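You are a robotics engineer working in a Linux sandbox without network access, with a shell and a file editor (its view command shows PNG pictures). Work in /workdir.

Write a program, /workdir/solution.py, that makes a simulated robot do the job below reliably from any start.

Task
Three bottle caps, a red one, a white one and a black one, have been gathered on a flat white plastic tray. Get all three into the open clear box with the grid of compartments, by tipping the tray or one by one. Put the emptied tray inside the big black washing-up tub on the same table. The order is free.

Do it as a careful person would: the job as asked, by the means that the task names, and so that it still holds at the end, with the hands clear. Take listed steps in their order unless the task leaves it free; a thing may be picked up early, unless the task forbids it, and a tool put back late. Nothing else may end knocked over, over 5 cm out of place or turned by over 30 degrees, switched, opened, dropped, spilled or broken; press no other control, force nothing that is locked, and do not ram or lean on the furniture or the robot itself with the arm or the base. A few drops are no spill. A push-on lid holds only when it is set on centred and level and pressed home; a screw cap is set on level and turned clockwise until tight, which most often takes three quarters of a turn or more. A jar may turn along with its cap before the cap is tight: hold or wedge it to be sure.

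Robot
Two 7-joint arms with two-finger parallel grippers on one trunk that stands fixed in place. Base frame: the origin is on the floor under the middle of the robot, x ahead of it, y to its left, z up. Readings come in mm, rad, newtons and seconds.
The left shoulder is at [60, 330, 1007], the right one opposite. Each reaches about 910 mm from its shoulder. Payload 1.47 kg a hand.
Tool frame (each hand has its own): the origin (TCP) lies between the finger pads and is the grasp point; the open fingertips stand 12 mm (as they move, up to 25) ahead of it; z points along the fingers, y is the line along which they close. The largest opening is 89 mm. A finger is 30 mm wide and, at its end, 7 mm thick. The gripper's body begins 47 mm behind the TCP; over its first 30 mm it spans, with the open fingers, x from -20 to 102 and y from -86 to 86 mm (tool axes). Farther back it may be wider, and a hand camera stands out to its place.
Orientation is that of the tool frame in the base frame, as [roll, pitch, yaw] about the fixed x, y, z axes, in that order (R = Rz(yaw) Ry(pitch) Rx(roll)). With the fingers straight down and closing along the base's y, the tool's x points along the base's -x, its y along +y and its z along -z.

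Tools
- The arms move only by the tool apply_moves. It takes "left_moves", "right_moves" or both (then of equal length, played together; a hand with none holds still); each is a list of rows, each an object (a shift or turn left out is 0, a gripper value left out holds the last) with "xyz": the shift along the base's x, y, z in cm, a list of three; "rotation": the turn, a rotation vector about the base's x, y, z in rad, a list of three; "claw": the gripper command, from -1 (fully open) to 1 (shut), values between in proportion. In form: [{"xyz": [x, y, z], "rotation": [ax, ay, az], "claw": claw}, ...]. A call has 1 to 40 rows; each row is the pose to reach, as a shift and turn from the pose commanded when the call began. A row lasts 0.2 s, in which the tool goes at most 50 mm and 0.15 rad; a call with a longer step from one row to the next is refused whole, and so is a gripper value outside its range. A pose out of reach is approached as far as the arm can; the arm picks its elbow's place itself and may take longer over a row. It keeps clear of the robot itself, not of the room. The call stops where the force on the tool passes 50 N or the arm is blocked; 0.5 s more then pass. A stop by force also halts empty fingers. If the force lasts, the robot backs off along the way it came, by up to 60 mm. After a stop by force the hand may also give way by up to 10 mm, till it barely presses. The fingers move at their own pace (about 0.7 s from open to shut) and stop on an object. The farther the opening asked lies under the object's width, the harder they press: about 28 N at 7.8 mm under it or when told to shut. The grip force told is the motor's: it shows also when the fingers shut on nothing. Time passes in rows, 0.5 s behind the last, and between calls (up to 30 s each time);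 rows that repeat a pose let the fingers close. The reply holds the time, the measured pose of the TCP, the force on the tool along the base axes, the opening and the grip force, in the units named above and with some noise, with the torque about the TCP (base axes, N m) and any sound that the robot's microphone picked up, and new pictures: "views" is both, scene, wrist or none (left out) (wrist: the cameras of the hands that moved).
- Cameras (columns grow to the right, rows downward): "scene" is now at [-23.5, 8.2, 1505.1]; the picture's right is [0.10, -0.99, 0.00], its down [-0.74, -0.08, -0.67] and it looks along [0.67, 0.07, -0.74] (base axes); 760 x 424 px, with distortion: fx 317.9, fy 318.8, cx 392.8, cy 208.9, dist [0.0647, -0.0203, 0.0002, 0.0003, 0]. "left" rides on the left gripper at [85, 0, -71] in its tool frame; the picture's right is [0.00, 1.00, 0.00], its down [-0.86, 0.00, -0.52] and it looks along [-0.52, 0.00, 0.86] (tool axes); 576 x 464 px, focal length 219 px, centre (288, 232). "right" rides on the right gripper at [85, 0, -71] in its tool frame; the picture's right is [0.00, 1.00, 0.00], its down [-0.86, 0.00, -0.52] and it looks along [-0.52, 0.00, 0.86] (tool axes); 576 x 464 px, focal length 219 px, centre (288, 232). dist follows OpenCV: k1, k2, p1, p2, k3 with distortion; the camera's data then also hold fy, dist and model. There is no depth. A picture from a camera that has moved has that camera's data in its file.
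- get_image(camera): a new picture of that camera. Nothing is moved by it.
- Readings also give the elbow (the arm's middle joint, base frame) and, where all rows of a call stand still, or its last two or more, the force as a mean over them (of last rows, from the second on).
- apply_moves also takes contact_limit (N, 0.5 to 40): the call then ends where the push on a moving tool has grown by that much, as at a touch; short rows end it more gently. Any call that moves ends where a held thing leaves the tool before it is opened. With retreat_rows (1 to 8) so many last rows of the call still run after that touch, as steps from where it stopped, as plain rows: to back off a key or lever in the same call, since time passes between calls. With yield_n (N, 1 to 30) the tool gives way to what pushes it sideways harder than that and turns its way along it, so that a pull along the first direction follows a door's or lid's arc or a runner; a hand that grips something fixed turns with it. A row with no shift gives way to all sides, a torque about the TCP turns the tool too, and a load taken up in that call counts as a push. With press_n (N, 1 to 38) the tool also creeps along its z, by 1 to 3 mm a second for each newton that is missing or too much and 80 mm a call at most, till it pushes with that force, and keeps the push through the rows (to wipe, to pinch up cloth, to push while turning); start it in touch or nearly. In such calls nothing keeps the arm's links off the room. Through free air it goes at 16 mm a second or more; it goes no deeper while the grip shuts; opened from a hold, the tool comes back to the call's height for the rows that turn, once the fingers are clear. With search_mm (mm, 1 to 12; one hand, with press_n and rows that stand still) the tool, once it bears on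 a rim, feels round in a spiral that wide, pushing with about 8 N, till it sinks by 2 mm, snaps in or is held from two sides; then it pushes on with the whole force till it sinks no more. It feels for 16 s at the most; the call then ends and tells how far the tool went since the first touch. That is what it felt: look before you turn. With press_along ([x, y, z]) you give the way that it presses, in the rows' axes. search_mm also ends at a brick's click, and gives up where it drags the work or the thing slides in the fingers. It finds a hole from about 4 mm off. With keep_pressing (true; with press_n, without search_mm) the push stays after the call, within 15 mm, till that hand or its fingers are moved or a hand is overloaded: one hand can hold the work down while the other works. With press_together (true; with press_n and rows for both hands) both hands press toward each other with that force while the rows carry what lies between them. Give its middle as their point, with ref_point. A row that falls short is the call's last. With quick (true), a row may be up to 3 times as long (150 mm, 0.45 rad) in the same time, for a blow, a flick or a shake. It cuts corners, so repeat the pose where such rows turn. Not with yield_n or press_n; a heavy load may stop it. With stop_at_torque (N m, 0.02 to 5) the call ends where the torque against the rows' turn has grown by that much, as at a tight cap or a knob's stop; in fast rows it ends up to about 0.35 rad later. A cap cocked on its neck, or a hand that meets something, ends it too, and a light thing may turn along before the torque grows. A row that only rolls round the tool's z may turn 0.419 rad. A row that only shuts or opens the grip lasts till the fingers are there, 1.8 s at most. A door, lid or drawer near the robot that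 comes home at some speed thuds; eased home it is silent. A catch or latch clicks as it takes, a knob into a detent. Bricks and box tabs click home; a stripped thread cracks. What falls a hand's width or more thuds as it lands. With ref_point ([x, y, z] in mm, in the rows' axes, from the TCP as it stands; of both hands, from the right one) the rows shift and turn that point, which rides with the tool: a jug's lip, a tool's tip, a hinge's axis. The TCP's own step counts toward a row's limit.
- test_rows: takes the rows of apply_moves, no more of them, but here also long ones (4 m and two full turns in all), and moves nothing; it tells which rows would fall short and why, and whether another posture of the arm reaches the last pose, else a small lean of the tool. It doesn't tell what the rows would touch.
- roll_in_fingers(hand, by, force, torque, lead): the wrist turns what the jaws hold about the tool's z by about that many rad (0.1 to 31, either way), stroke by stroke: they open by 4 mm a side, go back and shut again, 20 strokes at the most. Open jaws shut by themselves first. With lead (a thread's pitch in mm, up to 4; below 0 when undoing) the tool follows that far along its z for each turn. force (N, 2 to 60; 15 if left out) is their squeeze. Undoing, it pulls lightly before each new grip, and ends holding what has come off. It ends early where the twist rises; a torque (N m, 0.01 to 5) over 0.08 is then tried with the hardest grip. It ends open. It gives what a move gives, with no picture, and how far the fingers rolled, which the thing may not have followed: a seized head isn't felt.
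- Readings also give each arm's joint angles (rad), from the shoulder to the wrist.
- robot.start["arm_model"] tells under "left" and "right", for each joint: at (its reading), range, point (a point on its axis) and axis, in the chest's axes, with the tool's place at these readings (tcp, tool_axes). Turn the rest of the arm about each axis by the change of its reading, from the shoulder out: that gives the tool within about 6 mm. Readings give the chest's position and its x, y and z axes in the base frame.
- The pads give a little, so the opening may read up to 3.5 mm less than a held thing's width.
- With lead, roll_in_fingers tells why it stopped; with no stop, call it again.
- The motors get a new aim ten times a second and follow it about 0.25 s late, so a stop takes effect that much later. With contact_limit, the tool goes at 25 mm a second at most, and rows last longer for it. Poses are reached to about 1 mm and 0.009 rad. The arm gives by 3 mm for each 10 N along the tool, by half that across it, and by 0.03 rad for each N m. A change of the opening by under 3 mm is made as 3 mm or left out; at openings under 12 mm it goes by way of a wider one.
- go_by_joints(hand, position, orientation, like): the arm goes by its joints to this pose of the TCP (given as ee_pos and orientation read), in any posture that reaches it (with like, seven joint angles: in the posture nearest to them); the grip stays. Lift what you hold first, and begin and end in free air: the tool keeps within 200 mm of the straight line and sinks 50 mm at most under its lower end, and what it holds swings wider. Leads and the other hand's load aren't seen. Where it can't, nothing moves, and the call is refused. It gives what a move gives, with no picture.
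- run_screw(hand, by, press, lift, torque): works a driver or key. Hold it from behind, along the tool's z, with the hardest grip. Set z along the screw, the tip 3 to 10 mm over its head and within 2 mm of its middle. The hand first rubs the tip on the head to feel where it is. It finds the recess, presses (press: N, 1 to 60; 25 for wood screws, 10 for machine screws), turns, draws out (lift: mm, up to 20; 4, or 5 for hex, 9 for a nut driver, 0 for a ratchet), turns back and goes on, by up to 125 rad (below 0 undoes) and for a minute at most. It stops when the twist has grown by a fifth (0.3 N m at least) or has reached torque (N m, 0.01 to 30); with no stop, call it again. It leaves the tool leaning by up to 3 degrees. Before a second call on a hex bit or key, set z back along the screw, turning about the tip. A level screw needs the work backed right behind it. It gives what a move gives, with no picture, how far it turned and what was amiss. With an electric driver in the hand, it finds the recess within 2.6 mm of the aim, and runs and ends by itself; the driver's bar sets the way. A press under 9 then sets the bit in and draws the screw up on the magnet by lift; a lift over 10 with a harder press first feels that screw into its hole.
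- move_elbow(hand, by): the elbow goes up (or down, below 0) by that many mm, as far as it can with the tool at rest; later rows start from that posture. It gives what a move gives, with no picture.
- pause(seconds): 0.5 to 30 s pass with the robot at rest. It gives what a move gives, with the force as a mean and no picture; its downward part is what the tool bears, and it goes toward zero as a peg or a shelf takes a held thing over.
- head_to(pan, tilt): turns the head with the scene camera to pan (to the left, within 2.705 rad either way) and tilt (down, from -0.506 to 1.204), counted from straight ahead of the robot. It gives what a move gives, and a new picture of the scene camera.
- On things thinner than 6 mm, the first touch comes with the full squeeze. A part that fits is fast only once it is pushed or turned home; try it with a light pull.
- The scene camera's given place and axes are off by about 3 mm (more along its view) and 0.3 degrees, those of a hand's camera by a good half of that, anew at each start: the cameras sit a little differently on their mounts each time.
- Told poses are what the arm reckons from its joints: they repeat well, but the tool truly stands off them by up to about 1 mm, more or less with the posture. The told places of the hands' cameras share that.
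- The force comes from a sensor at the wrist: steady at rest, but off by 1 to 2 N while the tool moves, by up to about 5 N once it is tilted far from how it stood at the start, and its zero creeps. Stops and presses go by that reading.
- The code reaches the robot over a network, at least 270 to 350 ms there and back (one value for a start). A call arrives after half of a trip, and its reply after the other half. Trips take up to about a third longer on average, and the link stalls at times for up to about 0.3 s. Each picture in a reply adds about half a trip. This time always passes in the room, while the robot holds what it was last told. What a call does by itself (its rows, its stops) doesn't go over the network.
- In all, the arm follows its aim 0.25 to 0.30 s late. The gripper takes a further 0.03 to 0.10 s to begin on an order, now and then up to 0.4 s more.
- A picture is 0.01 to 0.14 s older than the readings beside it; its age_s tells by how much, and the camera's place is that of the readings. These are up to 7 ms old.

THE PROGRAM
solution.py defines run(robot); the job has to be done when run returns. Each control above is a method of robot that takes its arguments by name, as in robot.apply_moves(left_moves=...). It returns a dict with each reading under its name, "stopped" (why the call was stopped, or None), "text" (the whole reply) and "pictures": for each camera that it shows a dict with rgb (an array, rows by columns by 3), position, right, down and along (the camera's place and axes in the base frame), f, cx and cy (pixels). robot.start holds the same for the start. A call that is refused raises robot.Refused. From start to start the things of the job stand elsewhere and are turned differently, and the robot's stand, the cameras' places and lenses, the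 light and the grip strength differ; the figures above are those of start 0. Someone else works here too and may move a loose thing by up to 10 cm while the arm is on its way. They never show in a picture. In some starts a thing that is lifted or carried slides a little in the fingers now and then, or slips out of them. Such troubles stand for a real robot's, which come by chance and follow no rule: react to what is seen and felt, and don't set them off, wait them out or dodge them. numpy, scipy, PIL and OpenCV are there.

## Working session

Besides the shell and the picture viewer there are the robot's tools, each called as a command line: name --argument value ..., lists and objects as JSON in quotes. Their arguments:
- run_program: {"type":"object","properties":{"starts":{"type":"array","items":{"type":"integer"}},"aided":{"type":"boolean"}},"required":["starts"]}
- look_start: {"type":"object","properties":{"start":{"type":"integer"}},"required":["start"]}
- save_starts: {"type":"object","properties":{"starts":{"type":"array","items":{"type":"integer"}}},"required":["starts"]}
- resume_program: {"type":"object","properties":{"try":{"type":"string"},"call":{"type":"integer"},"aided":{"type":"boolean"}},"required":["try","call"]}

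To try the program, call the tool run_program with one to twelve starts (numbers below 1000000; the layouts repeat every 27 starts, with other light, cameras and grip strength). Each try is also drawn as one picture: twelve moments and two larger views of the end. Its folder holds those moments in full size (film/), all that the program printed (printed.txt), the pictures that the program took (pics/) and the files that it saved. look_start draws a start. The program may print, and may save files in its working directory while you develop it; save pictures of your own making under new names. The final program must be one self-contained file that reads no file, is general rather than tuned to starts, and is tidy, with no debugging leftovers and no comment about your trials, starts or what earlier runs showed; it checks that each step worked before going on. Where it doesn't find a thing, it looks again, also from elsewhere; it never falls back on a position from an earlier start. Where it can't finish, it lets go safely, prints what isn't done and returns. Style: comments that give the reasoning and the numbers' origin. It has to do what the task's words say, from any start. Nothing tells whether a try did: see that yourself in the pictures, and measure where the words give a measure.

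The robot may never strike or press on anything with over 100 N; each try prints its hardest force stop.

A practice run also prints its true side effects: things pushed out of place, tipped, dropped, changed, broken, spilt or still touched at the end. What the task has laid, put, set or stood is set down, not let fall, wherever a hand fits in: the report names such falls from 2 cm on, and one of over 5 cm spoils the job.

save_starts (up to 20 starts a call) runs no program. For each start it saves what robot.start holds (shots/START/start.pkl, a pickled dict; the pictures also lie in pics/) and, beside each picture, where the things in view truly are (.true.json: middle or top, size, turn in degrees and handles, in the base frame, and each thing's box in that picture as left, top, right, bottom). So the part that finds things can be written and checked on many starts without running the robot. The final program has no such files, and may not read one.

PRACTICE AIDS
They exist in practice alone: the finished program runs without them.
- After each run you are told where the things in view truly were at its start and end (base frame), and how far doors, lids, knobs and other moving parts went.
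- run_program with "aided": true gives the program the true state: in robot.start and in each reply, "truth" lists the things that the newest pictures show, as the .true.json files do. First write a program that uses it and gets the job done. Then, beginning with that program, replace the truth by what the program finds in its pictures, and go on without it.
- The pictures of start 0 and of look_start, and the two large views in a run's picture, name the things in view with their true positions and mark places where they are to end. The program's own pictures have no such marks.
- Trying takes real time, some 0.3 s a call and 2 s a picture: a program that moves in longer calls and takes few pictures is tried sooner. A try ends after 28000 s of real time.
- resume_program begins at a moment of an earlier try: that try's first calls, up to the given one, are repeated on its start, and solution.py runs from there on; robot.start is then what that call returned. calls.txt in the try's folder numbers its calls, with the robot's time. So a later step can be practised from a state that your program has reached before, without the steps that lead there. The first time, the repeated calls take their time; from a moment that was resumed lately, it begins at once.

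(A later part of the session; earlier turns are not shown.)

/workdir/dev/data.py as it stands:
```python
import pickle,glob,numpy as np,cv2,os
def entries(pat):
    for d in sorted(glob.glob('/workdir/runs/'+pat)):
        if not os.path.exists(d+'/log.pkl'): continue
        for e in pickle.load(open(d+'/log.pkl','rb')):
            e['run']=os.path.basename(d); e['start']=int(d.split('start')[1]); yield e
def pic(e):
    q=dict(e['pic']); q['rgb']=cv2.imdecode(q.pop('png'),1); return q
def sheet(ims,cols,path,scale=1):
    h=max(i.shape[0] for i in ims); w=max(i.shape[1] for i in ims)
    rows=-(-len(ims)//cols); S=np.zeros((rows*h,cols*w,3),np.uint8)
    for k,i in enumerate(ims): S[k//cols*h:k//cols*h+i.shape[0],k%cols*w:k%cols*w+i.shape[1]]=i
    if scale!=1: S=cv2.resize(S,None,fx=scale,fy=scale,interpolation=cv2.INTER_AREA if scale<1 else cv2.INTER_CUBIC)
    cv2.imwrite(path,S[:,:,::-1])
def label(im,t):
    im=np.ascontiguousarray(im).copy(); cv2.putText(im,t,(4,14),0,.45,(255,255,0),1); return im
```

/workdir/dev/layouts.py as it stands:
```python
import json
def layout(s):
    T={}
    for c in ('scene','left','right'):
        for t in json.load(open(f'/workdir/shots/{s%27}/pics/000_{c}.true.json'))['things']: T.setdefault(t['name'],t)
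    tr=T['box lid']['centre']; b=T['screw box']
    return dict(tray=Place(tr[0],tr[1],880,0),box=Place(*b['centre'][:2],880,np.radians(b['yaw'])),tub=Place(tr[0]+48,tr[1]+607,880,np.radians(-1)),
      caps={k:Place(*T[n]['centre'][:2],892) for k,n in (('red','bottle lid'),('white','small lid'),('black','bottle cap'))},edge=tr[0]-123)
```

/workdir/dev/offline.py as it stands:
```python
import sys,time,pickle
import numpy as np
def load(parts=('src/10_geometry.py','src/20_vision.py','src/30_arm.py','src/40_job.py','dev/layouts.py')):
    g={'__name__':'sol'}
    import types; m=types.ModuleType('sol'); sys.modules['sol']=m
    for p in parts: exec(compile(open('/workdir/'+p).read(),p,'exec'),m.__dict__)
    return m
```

```bash
cd /workdir && sed -n 1230,1600p solution.py
```

```text
                clearance("right", p + UP * HOVER, R, hand_balls(width), things),
                clearance("right", p, R, body_balls(width), self.room()) + 4,
                clearance("right", p, R, hand_balls(width), self.cap_blocks(but=colour)) + 9])
            best = np.argmax(np.minimum(gap, 22) - 3 * roll_of("right", p, R) - 99 * (gap <= least))
            if gap[best] > least:
                return (p[best], R[best]), width
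        return None

    def over_box(self, at, local):
        """Over a release pose, with the cap 25 mm clear of the box's rim."""
        return self.box.to_base([*at[:2], max(at[2] + 15, BOX_HIGH + 56)]), self.box.axes @ local

    def reachable_release(self, colour, tilt, start):
        """The best release with this tilt to which a way leads from a pose, or None."""
        load = held_cap(colour, tilt)
        balls = np.vstack([hand_balls(CAPS[colour][0]), load])
        blocks = self.room() + self.cap_blocks(but=colour)
        tried, safe = set(), self.over_table(load, start)
        for cell, _, (at, local) in self.releases(colour, [tilt]):
            if cell not in tried:
                tried.add(cell)
                if route("right", start, self.over_box(at, local), balls, blocks, 22, safe):
                    return cell, at, local
        return None

    def plan_cap(self, colour, cap):
        """For a cap at a place, a tilt that serves the grasp, the way and the release, so that
        it arrives level; and that grasp. None if there is no such tilt."""
        for tilt in dict.fromkeys(tilt for _, tilt, _ in self.releases(colour, TILTS)):
            if grasp := self.grasp(colour, cap, tilt):
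                (p, R), _ = grasp
                if self.reachable_release(colour, tilt, (p + UP * HOVER, R)):
                    return tilt, grasp
        return None

    def take_cap(self, colour, tilt, grasp):
        arm, across, planned = self.right, CAPS[colour][0], self.caps[colour]
        (p, R), width = grasp
        arm.travel((p + UP * HOVER, R), self.room() + self.cap_blocks(), width)
        seen = self.cap_in(arm.look(), colour, planned)
        if not seen:
            self.doubt(f"the {colour} cap", planned)
            seen = planned
        p = p + seen.origin - planned.origin
        self.caps[colour] = seen
        arm.move((p + UP * 30, R), step=15)
        if self.table_felt:
            arm.move((p, R), step=5, touch=4)
        else:
            gap = cap_foot_to_tips(tilt) - tip_drop(tilt) + (tip_ahead(across) - tip_ahead(width)) * np.cos(tilt)
            p = p + UP * self.feel_table((p, R), gap)
            arm.move((p, R), step=5)
        view = arm.look()
        if not self.cap_in(view, colour, seen) and self.cap_in(view, colour):
            self.doubt(f"the {colour} cap", planned)
        arm.fingers(across - 6)     # a firm hold, short of the full squeeze
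        if not arm.gripping:        # on its side it is narrower
            arm.fingers(0)
        if not arm.gripping:
            arm.fingers(width)
            raise Setback(f"missed the {colour} cap")
        del self.caps[colour]
        arm.hold = Hold(held_cap(colour, tilt), (p, R), width, UP * HOVER)
        arm.move((p + UP * HOVER, R), step=15)

    def free_cap(self, colour):
        """A cap that has rolled up to the box may leave no room for a grasp that also serves
        the release. It is then taken in any way there is and set on the freest part of the tray.
        Shifted by 9 mm, the fingers pass a wall that the smallest cap touches, and still have
        6 mm of pad beyond its middle; that takes a nearly upright hand."""
        others = [self.box] + [place for other, place in self.caps.items() if other != colour]
        spots = [Place(*self.tray.to_base([u, v, TRAY_THICK])) for u, v in product((-45, 0, 45), repeat=2)]
        spot = max(spots, key=lambda spot: min(spot.apart(other) for other in others))
        ways = [(tilt, aside) for aside in (0, 9, -9) for tilt in sorted(TILTS, key=abs)
                if not aside or abs(tilt) < 0.25]
        for tilt, aside in ways if self.plan_cap(colour, spot) else ():
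            take, leave = (self.grasp(colour, place, tilt, aside) for place in (self.caps[colour], spot))
            if take and leave:
                self.take_cap(colour, tilt, take)
                self.right.hold = replace(self.right.hold, pose=leave[0], opening=leave[1])
                return self.let_go(self.right)
        raise Setback(f"no way to bring the {colour} cap into the box")

    def box_has_stayed(self):
        """Locates the box from over a compartment. So near, only a part of it shows; that will
        do to confirm its place, but a new place is taken from higher up."""
        def same(box):
            return box and box.apart(last) < 14 and abs(wrap(box.yaw - last.yaw)) < 0.1

        last = self.box
        box = find_again(BOX_NEAR, self.right.look(), last, 0.12)
        if not same(box):
            self.right.back_off(UP * 140)
            box = find_again(BOX_NEAR, self.right.look(), last) or find_again(BOX, self.head_view(), last)
        if box is None:
            raise Setback("the box is not where it was")
        self.box = box
        return same(box)

    def put_cap(self, colour, tilt):
        arm = self.right
        for _ in range(4):      # the box, too, may be moved meanwhile
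            plan = self.reachable_release(colour, tilt, arm.pose)
            if plan is None:
                raise Setback("no compartment is in reach")
            cell, at, local = plan
            self.carry(arm, self.over_box(at, local))
            if self.box_has_stayed():
                break
        else:
            raise Setback("the box does not stay put")
        arm.move(self.over_box(at, local))
        p, R = self.box.to_base(at), self.box.axes @ local
        if arm.feel((p, R), force=3, step=3):
            # Cap or finger has met the top of a wall: ease off, so as not to drag the box.
            if arm.pose[0][2] - p[2] > 14:
                raise Setback(f"the {colour} cap did not go in")
            arm.move(arm.shifted(UP * 2))
        arm.fingers(max(arm.width, CAPS[colour][0]) + 4)
        arm.hold, self.let_go_in[colour] = None, cell
        arm.move(self.over_box(at, local), step=10)
        if cell_with_cap(arm.look(), colour, self.box, [cell]) is None:
            raise Setback(f"the {colour} cap is not seen in its compartment")
        self.cell_of[colour] = cell

    def move_cap(self, colour):
        """After a setback the hand is emptied and the cap is looked for afresh."""
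        arm, lost_at = self.right, self.tray.origin
        for _ in range(5):
            if colour not in self.caps:
                self.search_cap(colour, lost_at)
            if colour not in self.caps:     # it is in the box, or nowhere to be seen
                return
            lost_at = self.caps[colour].origin
            try:
                if plan := self.plan_cap(colour, self.caps[colour]):
                    self.take_cap(colour, *plan)
                    return self.put_cap(colour, plan[0])
                self.free_cap(colour)
            except Setback as why:
                print(why)
                arm.back_off(UP * 30)
                self.let_go(arm)
            if self.caps.pop(colour, None) is None:     # the hand has had it
                lost_at = arm.pose[0]

    def move_caps(self):
        """In up to three rounds: a cap that others hem in may be free once they are gone."""
        for _ in range(3):
            try:
                self.caps = {}
                self.note_caps(self.survey())
                for colour in self.caps_to_do():
                    self.move_cap(colour)
            except Setback as why:
                print(why)
            if not self.caps_to_do():
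                return
            self.withdraw(self.right)

    # ---------------------------------------------------------------- the tray
    def tray_grip(self, tray):
        """The left hand's hold on the side of the tray that overhangs, or None:
        (the tray's place turned to face the table, its half sizes, the fingers' slant).
        Slanted fingers keep the wrist off the robot's other arm."""
        tray, half = facing(tray, self.edge.yaw)
        blocks = self.room(tray=False) + [RIGHT_SHOULDER_BLOCK]
        for slant in np.radians([38, 45, 30, 52, 20, 10]):
            p, R = tray.to_base(grip_point(half)), tray.axes @ hand_level(slant)
            poses = np.array([p, p - 65 * R[:, 2]]), np.array([R, R])
            if clearance("left", *poses, hand_balls(60), blocks).min() > 7:
                return tray, half, slant
        return None

    def slide_is_clear(self, start, end):
        rim = tray_balls(facing(self.tray, start.yaw)[1])[:, :3]
        swept = np.vstack([(1 - k) * start.to_base(rim) + k * end.to_base(rim) for k in np.linspace(0.2, 1, 9)])
        return not (within(self.box, BOX_HALF, swept, 12).any() or within(self.tub, TUB_HALF, swept).any())

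    def next_slide(self):
        """Where to slide the tray next on its way to a place at the edge that the left hand
        can take it from: straight out if it can, else first along the table."""
        tray, half = facing(self.tray, self.edge.yaw)
        deep, along, _ = self.edge.to_local(tray.origin)
        # Its middle stays 34 mm or more inside the edge, so that it cannot tip.
        goal_deep = half[0] - OVERHANG

        def at(x, y, yaw):
            return Place(*self.edge.to_base([x, y, 0]), yaw)

        for aside in sorted(range(-400, 401, 20), key=abs):
            goal = at(goal_deep, along + aside, self.edge.yaw)
            if not self.tray_grip(at(goal_deep + 5, along + aside, self.edge.yaw)):
                continue
            for corner in (at(deep, along + aside, tray.yaw), at(goal_deep, along, self.edge.yaw)):
                if self.slide_is_clear(tray, corner) and self.slide_is_clear(corner, goal):
                    return corner if corner.apart(tray) > 8 else goal
        raise Setback("no way to slide the tray to the table's edge")

    def slide_tray(self, goal):
        """Sets two fingertips down behind the tray and draws it along. With two points on a
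        straight side it follows the hand, also round a curve of 200 mm radius."""
        arm, width = self.right, 64.0
        shift = goal.origin - self.tray.origin
        tray, half = facing(self.tray, np.arctan2(-shift[1], -shift[0]))
        most = np.linalg.norm(shift) / 200
        goal = replace(goal, yaw=tray.yaw + np.clip(wrap(goal.yaw - tray.yaw, np.pi / 2), -most, most))
        for tilt, yaw in product(np.radians([0, 8, -8, 16, -16, 24, -24, 32, 40]), (0, np.pi)):
            # The fingers' edges are 15 mm from their middle; they come down 14 mm behind the tray.
            local = hand_down(yaw, tilt)
            start, end = ((place.to_base(tips_at([half[0] + 15 + gap, 0, tip_drop(tilt) + 3], local, width)),
                           place.axes @ local) for place, gap in ((tray, 14), (goal, 12 * abs(np.sin(tilt)))))
            poses = between(start, end, [0, 0, 0.25, 0.5, 0.75, 1, 1])
            poses[0][[0, -1]] += UP * 35
            if min(clearance("right", *poses, hand_balls(width), self.room(table=False, tray=False)).min(),
                   clearance("right", *poses, body_balls(width), self.room()).min()) > 10:
                break
        else:
            raise Setback("no room for the fingers behind the tray")
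        p, R = start
        arm.travel((p + UP * 35, R), self.room(), width)
        arm.move((p + UP * 18, R), step=10)
        error = UP * self.feel_table(start, 3)
        arm.move((p + error, R))
        self.check_tray(may_be_hidden=True)
        arm.move((end[0] + error, end[1]), step=8)
        self.tray = Place(goal.x, goal.y, self.table_z, self.tray.yaw + goal.yaw - tray.yaw)
        arm.move(arm.shifted(goal.axes[:, 0] * 8 + UP * 35), step=10)

    def bring_tray_to_edge(self):
        for _ in range(6):
            if self.tray_grip(self.tray):
                return
            self.slide_tray(self.next_slide())
            self.look_at_tray()
        raise Setback("the tray would not come to the edge")

    def take_tray(self):
        """Tells the tray's half sizes as it is held, and the fingers' slant."""
        arm = self.left
        tray, half, slant = self.tray_grip(self.tray)
        p, R = tray.to_base(grip_point(half)), tray.axes @ hand_level(slant)
        away = -65 * R[:, 2]
        arm.travel((p + away, R), self.room() + [RIGHT_SHOULDER_BLOCK], 60)
        self.check_tray()
        try:
            arm.move((p, R), step=5, touch=5)
            self.check_tray()
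            arm.fingers(0)
            if not arm.gripping or arm.width > TRAY_THICK + 8:
                raise Setback("missed the tray")
        except Setback:
            arm.fingers(60)
            arm.back_off(p + away - arm.pose[0])
            raise
        rim = tray_balls(half)
        arm.hold = Hold(np.c_[(rim[:, :3] - grip_point(half)) @ hand_level(slant), rim[:, 3]], (p, R), 60, away)
        self.tray_lifted = True
        arm.move((p + UP * 25, R), step=8)
        return half, slant

    def lay_tray(self, half, slant):
        """The hand cannot lie level in the tub. So the tray's far side is stood on the floor
        by the left wall, the jaws open, and the near side rides down on the lower finger."""
        arm = self.left

        def slope(angle):
            return self.tub.axes @ about_z(np.pi / 2) @ turn([0, angle, 0])

        def foot(short):
            return self.tub.to_base([0, TUB_FOOT[1] - short, TUB_FLOOR])

        def on_finger(short, angle, ramp, slant, bite, width=OPEN):
            """The tray at `angle`, its near side `bite` up from the tip of the lower finger,
            which slopes by `ramp`."""
            side = foot(short) + slope(angle) @ [-2 * half[0], -8, 0]
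            R = slope(ramp) @ hand_level(slant)
            tip = side + slope(ramp) @ [bite, -bite * np.tan(slant), 0]
            return tip - R @ [0, width / 2, tip_ahead(width)], R

        for _ in range(3):      # the tub may be moved meanwhile
            self.tub = replace(self.tub, yaw=wrap(self.tub.yaw, np.pi))
            p = foot(15) + slope(STEEP) @ (grip_point(half) - [half[0], 0, 0])
            R = slope(STEEP) @ hand_level(slant)
            self.carry(arm, (p + self.tub.axes @ [0, -25, TUB_HIGH + 28], R))
            seen = find_again(TUB, self.head_view(), self.tub)
            if seen is None or seen.apart(self.tub) < 18:
                break
            self.tub = seen
        else:
            raise Setback("the tub does not stay put")
        try:
            # The tray may have slid out by most of the bite, so the last 35 mm are felt.
            arm.move((p + self.tub.axes @ [0, -18, 33], R), step=5, touch=5)
            arm.feel((p - UP * 3, R), force=2.5)
            arm.fingers(17)
            arm.hold = None
            widths = np.linspace(17, OPEN, 10).tolist()
            arm.play([on_finger(15, STEEP, STEEP, slant, BITE, width) for width in widths], widths)
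            # The finger slopes little while the tray is high, so that it does not push the tray
            # away; at the end it stands steeper, to keep the hand's linkage off the right wall.
            deg = np.pi / 180
            stages = np.array([[15, STEEP, STEEP, slant, BITE],
                               [9, 30 * deg, 54 * deg, min(slant, 28 * deg), BITE],
                               [7, 11 * deg, 60 * deg, 20 * deg, BITE],
                               [7, 6.5 * deg, 68 * deg, 20 * deg, 14]])
            arm.play([on_finger(*(a + (b - a) * k)) for a, b in zip(stages, stages[1:])
                      for k in np.linspace(0, 1, 13)[1:]])
            arm.move(arm.shifted(-30 * slope(68 * deg)[:, 0]), step=5)
        finally:
            arm.play(arm.line(arm.shifted(self.tub.axes @ [0, 20, 150]), 25))

    def check_tub(self):
        """With the hand camera from two heights, then with the head."""
        for distance in (300, 400):
            if tray_in_tub(self.look_down_at(self.left, self.tub.origin, distance), self.tub):
                return True
        self.withdraw(self.left)
        return tray_in_tub(self.head_view(), self.tub)

    def move_tray(self):
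        """After a setback the tray is put back, if it is still held, and looked for afresh."""
        for attempt in range(5):
            try:
                view = self.survey() if attempt or self.caps_to_do() else self.look_at_tray()
                if any(within(self.tray, TRAY_HALF, cap.origin) for cap in self.note_caps(view).values()):
                    return print("a cap is still on the tray and would fall off it")
                self.bring_tray_to_edge()
                self.withdraw(self.right)
                self.lay_tray(*self.take_tray())
            except Setback as why:
                print(why)
                self.let_go(self.left)
                self.right.back_off(UP * 30)
                self.withdraw(self.right)
            self.tray_done = self.tray_lifted and self.check_tub()
            if self.tray_done:
                return
            self.withdraw(self.left)

    # ---------------------------------------------------------------- all of it
    def do(self):
        if not self.left.park():    # the other arm may be in its way
            self.right.park()
            self.left.park()
        self.right.park()
        self.move_caps()
        self.move_tray()

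    def finish(self):
        """Empties both hands and takes them clear."""
        for arm in (self.right, self.left):
            self.let_go(arm)
            self.withdraw(arm)


def run(robot):
    job = Job(robot)
    for part in (job.do, job.finish):
        try:
            part()
        except (Setback, robot.Refused) as why:
            print(f"stopped: {why}")
    undone = [f"the {colour} cap was not seen in the box" for colour in job.caps_to_do()]
    if not job.tray_done:
        undone.append("the tray was not seen lying in the tub")
    print("NOT DONE: " + "; ".join(undone) if undone else "Done: the caps are in the box, the tray is in the tub.")
```

run_program --starts '[238,239,240]'

```text
start 238: the program ran to its end; ended at 294 s after 135 calls; force stops 0; side effects: none; picture: runs/037_start238/film.png
truly, at the start (base frame, mm): bottle lid middle [720.0, -475.0, 902.0], turned 84.0 degrees; screw box middle [784.0, -144.0, 899.0], turned 155.0 degrees; small lid middle [631.0, -445.0, 900.0], turned 121.0 degrees; bottle cap middle [700.0, -420.0, 902.0], turned -90.0 degrees; box lid middle [660.0, -420.0, 886.0], turned -90.0 degrees
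truly, at the end (base frame, mm): bottle lid middle [782.0, -116.0, 896.0], turned 118.0 degrees; screw box middle [784.0, -144.0, 899.0], turned 155.0 degrees; small lid middle [746.0, -80.0, 895.0], turned -157.0 degrees; bottle cap middle [697.0, -146.0, 896.0], turned -123.0 degrees; box lid middle [696.0, 223.0, 890.0], turned 6.0 degrees; wash tub top [705.0, 191.0, 884.0], turned -92.0 degrees; jar lid middle [605.0, 606.0, 928.0], turned -90.0 degrees
truly, parts that move: screw box latch turns from 0 (shut) to 100 (open) degrees: 62 at the start, 62 to 62 on the way, 62 at the end; screw box lid turns from 0 (shut) to 100 (open) degrees: 96 at the start, 96 to 96 on the way, 96 at the end; left stove knob turns from 0 (shut) to 160 (open) degrees: 0 at the start, 0 to 0 on the way, 0 at the end; igniter button slides from 0 (shut) to 5 (open) mm: -0 at the start, -0 to -0 on the way, -0 at the end; right stove knob turns from 0 (shut) to 160 (open) degrees: 0 at the start, 0 to 0 on the way, 0 at the end; left wind shield turns from 0 (shut) to 100 (open) degrees: 92 at the start, 92 to 92 on the way, 92 at the end
Done: the caps are in the box, the tray is in the tub.

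start 239: the program ran to its end; ended at 261 s after 128 calls; force stops 0; side effects: none; picture: runs/037_start239/film.png
truly, at the start (base frame, mm): bottle lid middle [594.0, -233.0, 902.0], turned 159.0 degrees; screw box middle [678.0, -33.0, 899.0], turned -164.0 degrees; small lid middle [619.0, -318.0, 900.0], turned 112.0 degrees; bottle cap middle [700.0, -270.0, 902.0], turned -90.0 degrees; box lid middle [660.0, -270.0, 886.0], turned -90.0 degrees; screw box latch middle [703.0, -121.0, 1085.0], turned to 62.0 degrees (shut 0.0, open 100.0); screw box lid middle [703.0, -120.0, 991.0], turned to 96.0 degrees (shut 0.0, open 100.0)
truly, at the end (base frame, mm): bottle lid middle [669.0, 0.0, 896.0], turned 146.0 degrees; screw box middle [678.0, -33.0, 899.0], turned -164.0 degrees; small lid middle [602.0, -18.0, 894.0], turned 123.0 degrees; bottle cap middle [735.0, 18.0, 897.0], turned -80.0 degrees; box lid middle [708.0, 371.0, 890.0], turned 0.0 degrees; wash tub top [711.0, 341.0, 884.0], turned -91.0 degrees
truly, parts that move: screw box latch turns from 0 (shut) to 100 (open) degrees: 62 at the start, 62 to 62 on the way, 62 at the end; screw box lid turns from 0 (shut) to 100 (open) degrees: 96 at the start, 96 to 96 on the way, 96 at the end; left stove knob turns from 0 (shut) to 160 (open) degrees: 0 at the start, 0 to 0 on the way, 0 at the end; igniter button slides from 0 (shut) to 5 (open) mm: -0 at the start, -0 to -0 on the way, -0 at the end; right stove knob turns from 0 (shut) to 160 (open) degrees: 0 at the start, 0 to 0 on the way, 0 at the end
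Done: the caps are in the box, the tray is in the tub.

start 240: the program ran to its end; ended at 263 s after 129 calls; force stops 0; side effects: none; picture: runs/037_start240/film.png
truly, at the start (base frame, mm): bottle lid middle [508.0, -202.0, 902.0], turned 54.0 degrees; screw box middle [675.0, -53.0, 899.0], turned 177.0 degrees; small lid middle [500.0, -343.0, 900.0], turned 76.0 degrees; bottle cap middle [600.0, -270.0, 902.0], turned -90.0 degrees; box lid middle [560.0, -270.0, 886.0], turned -90.0 degrees; wash tub top [608.0, 337.0, 884.0], turned -91.0 degrees; screw box latch middle [670.0, -145.0, 1085.0], turned to 62.0 degrees (shut 0.0, open 100.0); screw box lid middle [670.0, -143.0, 991.0], turned to 96.0 degrees (shut 0.0, open 100.0); washing-up tub middle [608.0, 337.0, 947.0], turned -91.0 degrees
truly, at the end (base frame, mm): bottle lid middle [676.0, -15.0, 895.0], turned 50.0 degrees; screw box middle [675.0, -53.0, 899.0], turned 177.0 degrees; small lid middle [617.0, -10.0, 895.0], turned 66.0 degrees; bottle cap middle [759.0, -15.0, 896.0], turned -110.0 degrees; box lid middle [611.0, 374.0, 890.0], turned 0.0 degrees; wash tub top [615.0, 343.0, 884.0], turned -91.0 degrees; small jar middle [599.0, 613.0, 936.0], turned -80.0 degrees; jar spatula middle [573.0, 587.0, 898.0], turned -66.0 degrees
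truly, parts that move: screw box latch turns from 0 (shut) to 100 (open) degrees: 62 at the start, 62 to 62 on the way, 62 at the end; screw box lid turns from 0 (shut) to 100 (open) degrees: 96 at the start, 96 to 96 on the way, 96 at the end; left stove knob turns from 0 (shut) to 160 (open) degrees: 0 at the start, 0 to 0 on the way, 0 at the end; igniter button slides from 0 (shut) to 5 (open) mm: -0 at the start, -0 to -0 on the way, -0 at the end; right stove knob turns from 0 (shut) to 160 (open) degrees: 0 at the start, 0 to 0 on the way, 0 at the end; left wind shield turns from 0 (shut) to 100 (open) degrees: 92 at the start, 92 to 92 on the way, 92 at the end
Done: the caps are in the box, the tray is in the tub.
```

```bash
cd /workdir && cat /tmp/d2.py; echo; ls runs/036_start232 runs/036_start232/pics | head -70; cut -c1-170 runs/036_start232/calls.txt | sed -n 1,75p
```

```text
import sys,json; sys.path.insert(0,'/workdir/dev')
from vt import *
d=sys.argv[1]; lo,hi=map(int,sys.argv[2:4]); ims=[]
for f in sorted(glob.glob(d+'/pics/*_right.png')):
    n=int(os.path.basename(f)[:3])
    if lo<=n<=hi:
        j=json.load(open(f[:-4]+'.json')); ims.append(label(cv2.imread(f)[:,:,::-1],f"{n} {np.round(j['position']).tolist()}"))
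sheet(ims,4,'/tmp/o.png',.66)

runs/036_start232:
calls.txt
film
film.png
pics
printed.txt
solution.py

runs/036_start232/pics:
000_left.json
000_left.png
000_right.json
000_right.png
000_scene.json
000_scene.png
005_scene.json
005_scene.png
009_right.json
009_right.png
014_right.json
014_right.png
019_right.json
019_right.png
028_right.json
028_right.png
033_right.json
033_right.png
037_right.json
037_right.png
045_right.json
045_right.png
051_right.json
051_right.png
056_right.json
056_right.png
060_right.json
060_right.png
068_right.json
068_right.png
074_right.json
074_right.png
079_right.json
079_right.png
082_right.json
082_right.png
088_right.json
088_right.png
094_right.json
094_right.png
099_right.json
099_right.png
107_scene.json
107_scene.png
114_right.json
114_right.png
122_scene.json
122_scene.png
124_scene.json
124_scene.png
132_scene.json
132_scene.png
144_left.json
144_left.png
1 1.2 s apply_moves
2 5.1 s go_by_joints
3 8.9 s go_by_joints
4 10.4 s head_to
5 18.9 s test_rows
6 21.6 s apply_moves
7 22.0 s get_image
8 26.2 s apply_moves
9 26.6 s test_rows
10 29.1 s apply_moves
11 29.4 s get_image
12 31.0 s apply_moves
13 36.5 s apply_moves
14 38.0 s apply_moves
15 38.3 s get_image
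16 40.7 s apply_moves
17 42.4 s apply_moves
18 44.1 s apply_moves
19 44.5 s test_rows
20 47.0 s apply_moves
21 48.6 s apply_moves
22 49.0 s get_image
23 53.3 s apply_moves
24 53.6 s test_rows
25 56.3 s apply_moves
26 56.6 s get_image
27 58.3 s apply_moves
28 60.6 s apply_moves
29 61.0 s get_image
30 63.8 s apply_moves
31 65.7 s apply_moves
32 66.8 s test_rows
33 68.2 s apply_moves
34 72.5 s apply_moves
35 72.8 s get_image
36 74.7 s apply_moves
37 78.2 s apply_moves
38 79.7 s apply_moves
39 81.7 s apply_moves
40 82.0 s get_image
41 83.6 s test_rows
42 86.7 s apply_moves
43 88.1 s apply_moves
44 88.5 s get_image
45 90.1 s apply_moves
46 92.4 s apply_moves
47 92.8 s get_image
48 95.2 s apply_moves
49 97.1 s apply_moves
50 98.0 s test_rows
51 99.5 s apply_moves
52 102.9 s apply_moves
53 103.2 s get_image
54 105.1 s apply_moves
55 108.6 s apply_moves
56 110.1 s apply_moves
57 111.9 s apply_moves
58 112.3 s get_image
59 113.6 s test_rows
60 116.1 s apply_moves
61 117.6 s apply_moves
62 117.9 s get_image
63 119.6 s apply_moves
64 121.9 s apply_moves
65 122.2 s get_image
66 124.6 s apply_moves
67 126.5 s apply_moves
68 126.9 s test_rows
69 130.3 s apply_moves
70 130.7 s get_image
71 132.6 s apply_moves
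72 135.8 s apply_moves
73 137.3 s apply_moves
74 139.1 s apply_moves
75 139.4 s get_image
```

```bash
cd /workdir && python3 - <<'E'
import numpy as np
D={238:((784,-144,155),[(782,-116,896),(746,-80,895),(697,-146,896)],(696,223,890),(705,191)),
239:((678,-33,-164),[(669,0,896),(602,-18,894),(735,18,897)],(708,371,890),(711,341)),
240:((675,-53,177),[(676,-15,895),(617,-10,895),(759,-15,896)],(611,374,890),(615,343))}
for s,(b,caps,t,tub) in D.items():
    a=np.radians(b[2]);R=np.array([[np.cos(a),np.sin(a)],[-np.sin(a),np.cos(a)]])
    uv=[R@(np.array(c[:2])-b[:2]) for c in caps]
    print(s,all(abs(u)<107 and abs(v)<72 for u,v in uv),np.round(uv).tolist(),np.array(t[:2])-tub,t[2])
E
python3 /tmp/d2.py runs/036_start232 0 100 && cp /tmp/o.png /tmp/o232.png; python3 /tmp/d2.py runs/036_start227 0 60 && cp /tmp/o.png /tmp/o227.png
python3 -m pyflakes solution.py 2>&1 | head; grep -nE "open\(|pickle|truth|imwrite|np\.save|DEV|start [0-9]" solution.py | head; cmp solution.py /tmp/final_v5.py && echo same
```

```text
238 True [[14.0, -25.0], [61.0, -42.0], [78.0, 39.0]] [-9 32] 890
239 True [[-0.0, -34.0], [69.0, -35.0], [-69.0, -33.0]] [-3 30] 890
240 True [[1.0, -38.0], [60.0, -40.0], [-82.0, -42.0]] [-4 31] 890
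python3.13: No module named pyflakes
same
```

View /tmp/o232.png

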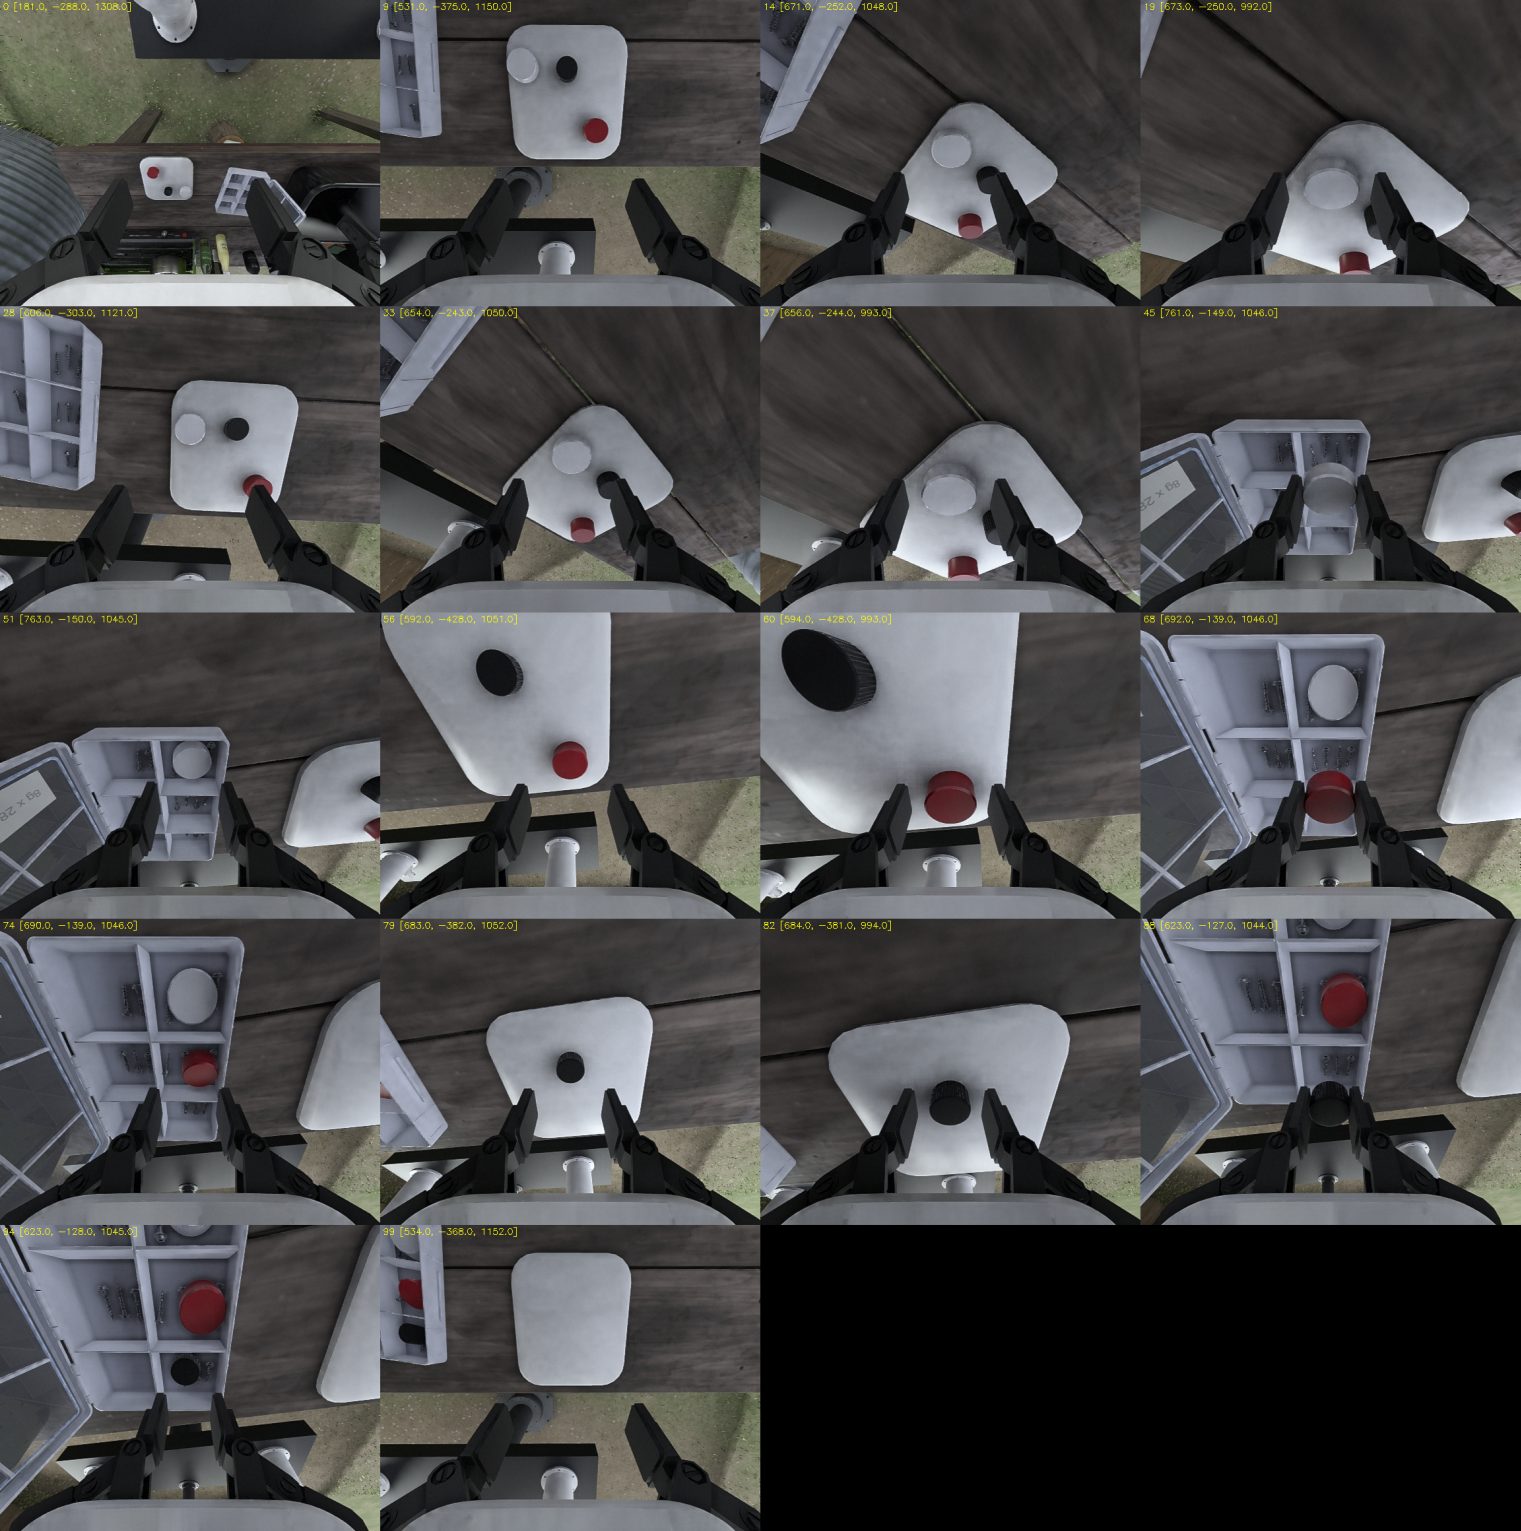

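View /tmp/o227.png

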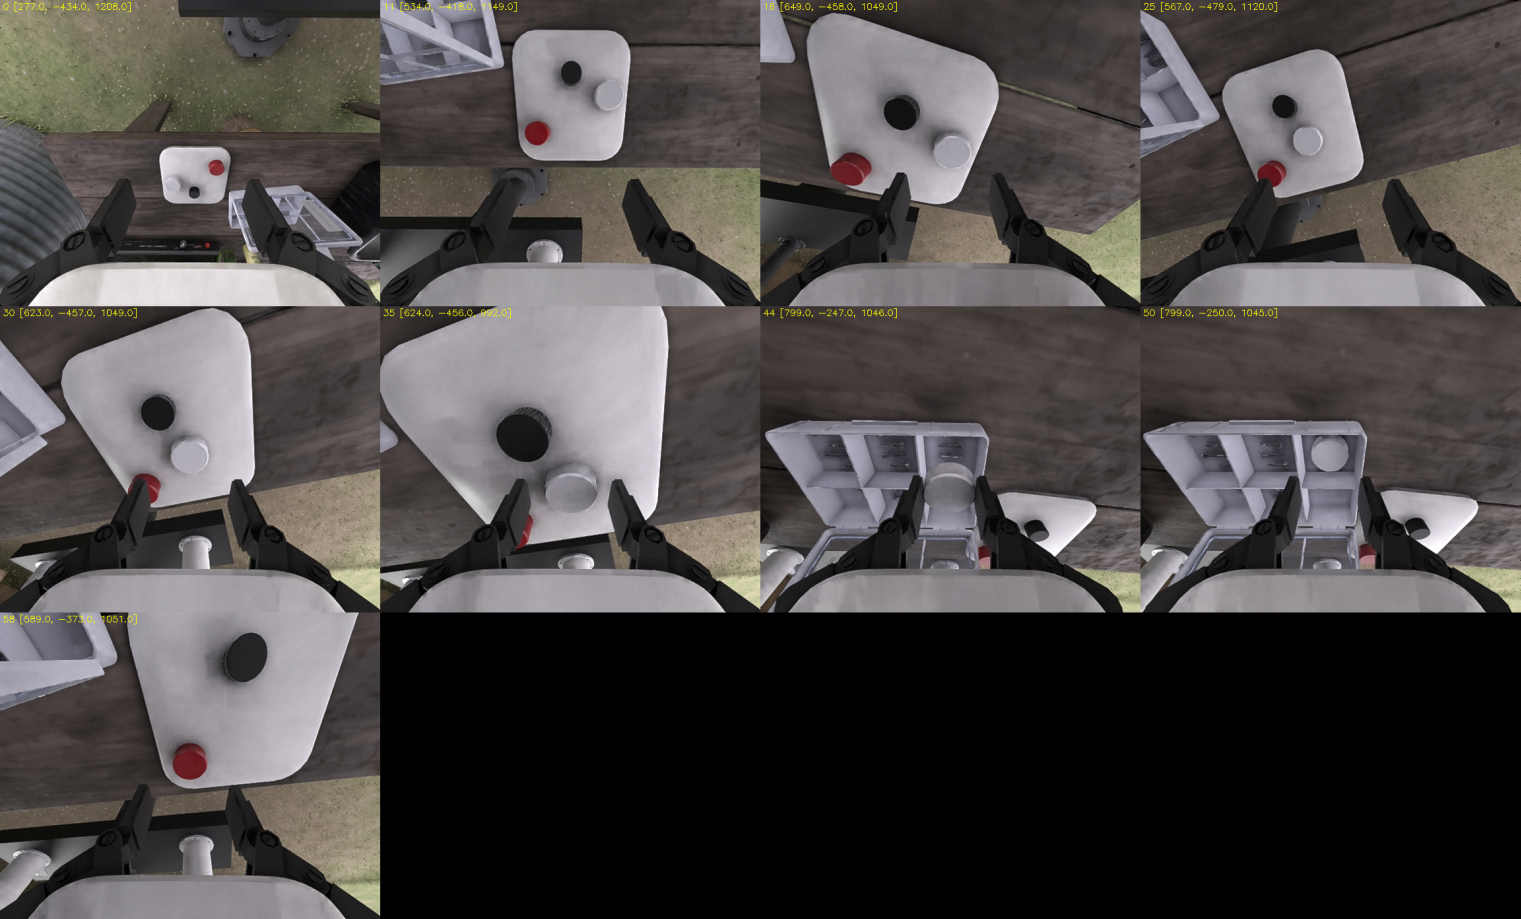

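```bash
cd /workdir && cat > /tmp/d3.py <<'E'
import sys,json; sys.path.insert(0,'/workdir/dev')
from vt import *
def get(d,sl):
    fs=sorted(glob.glob(d+'/pics/*_right.png'))[sl]
    return [label(cv2.imread(f)[:,:,::-1],d[-3:]+" "+os.path.basename(f)[:3]) for f in fs]
for d in ['runs/035_start195','runs/035_start198','runs/035_start215','runs/036_start231','runs/036_start237','runs/035_start214','runs/036_start228']:
    print(d,[os.path.basename(f)[:3] for f in sorted(glob.glob(d+'/pics/*_right.png'))])
ims=[]
for d in ['runs/035_start195','runs/035_start198','runs/035_start215']: ims+=get(d,slice(1,6))
ims+=get('runs/036_start237',slice(5,10))
sheet(ims,5,'/tmp/o1.png',.5)
ims=get('runs/036_start231',slice(9,19))
ims+=get('runs/035_start214',slice(11,16))+get('runs/036_start228',slice(11,16))
sheet(ims,5,'/tmp/o2.png',.5)
E
python3 /tmp/d3.py
```

```text
runs/035_start195 ['000', '010', '015', '020', '026', '031', '035', '042', '049', '054', '058', '066', '073', '078', '082', '088', '094', '098', '112']
runs/035_start198 ['000', '008', '013', '019', '024', '030', '038', '044', '049', '053', '061', '067', '072', '076', '082', '088', '093', '108']
runs/035_start215 ['000', '011', '016', '022', '027', '032', '043', '049', '058', '062', '074', '080', '090', '093', '104', '110', '118', '132']
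runs/036_start231 ['000', '009', '014', '019', '027', '033', '038', '042', '050', '056', '063', '066', '073', '078', '081', '089', '095', '103', '106', '109', '124']
runs/036_start237 ['000', '009', '014', '019', '028', '035', '042', '045', '051', '056', '060', '070', '076', '085', '089', '100', '106', '112', '127']
runs/035_start214 ['000', '011', '016', '021', '029', '035', '040', '044', '052', '058', '063', '067', '073', '079', '085', '088', '092', '107']
runs/036_start228 ['000', '008', '013', '018', '026', '032', '039', '042', '050', '056', '063', '066', '075', '081', '087', '090', '094', '109']
```

View /tmp/o1.png

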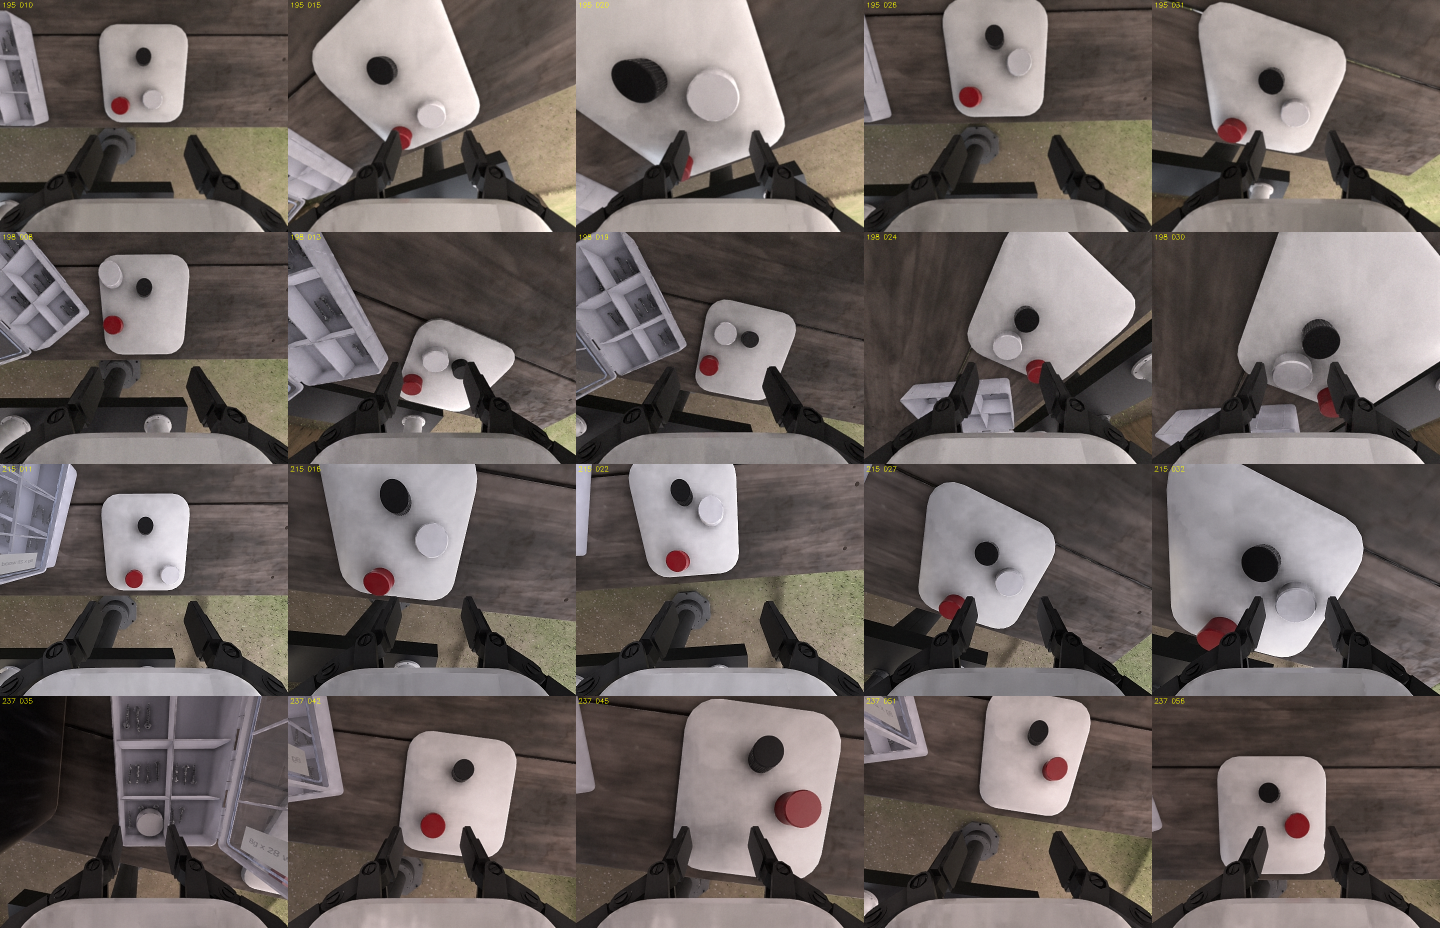

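View /tmp/o2.png

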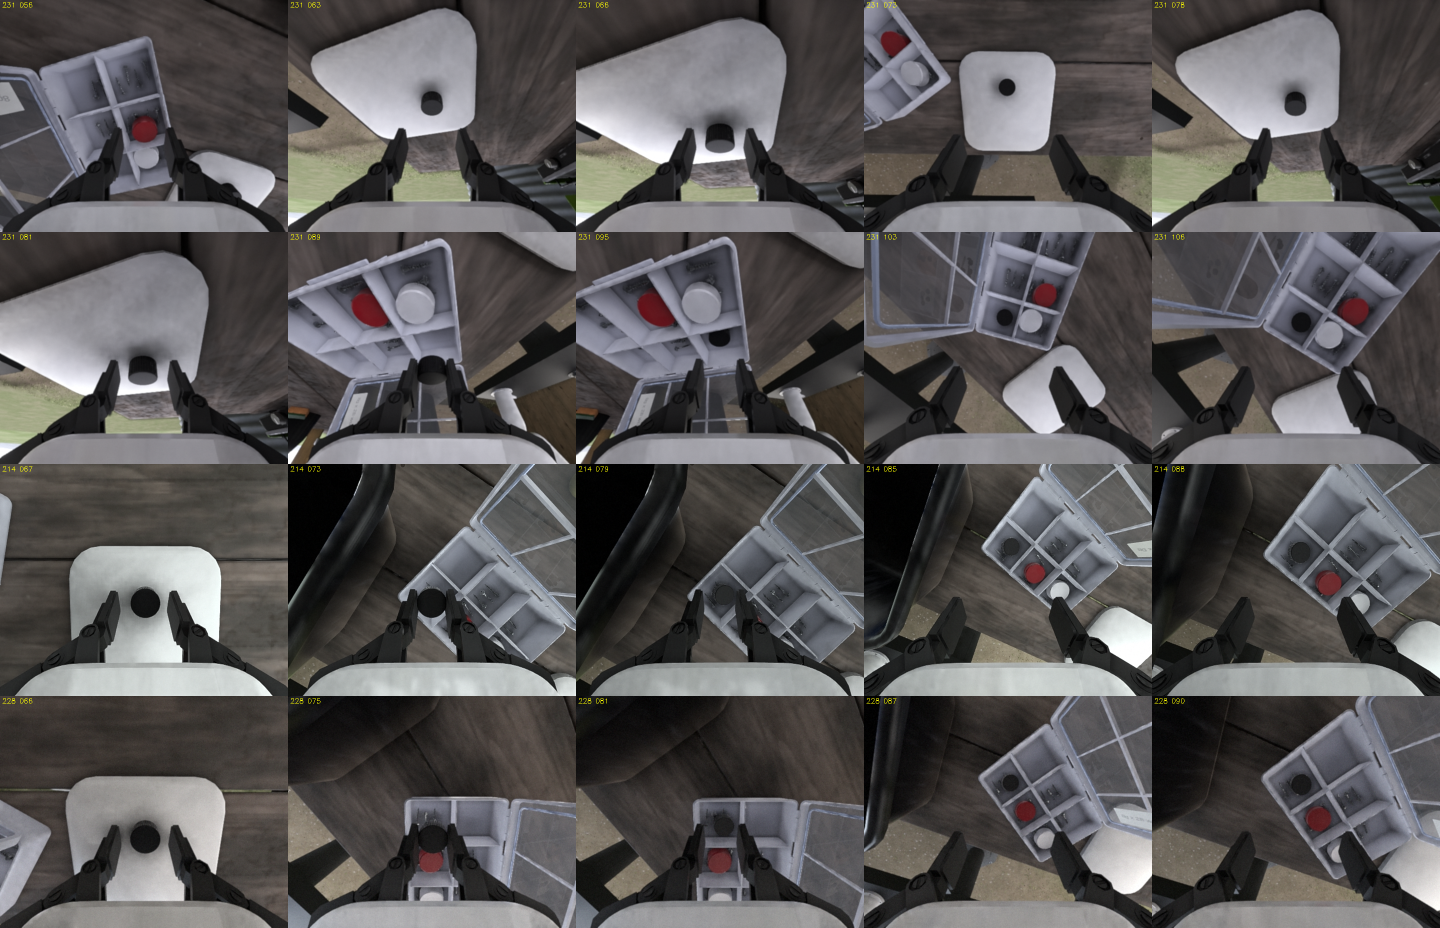

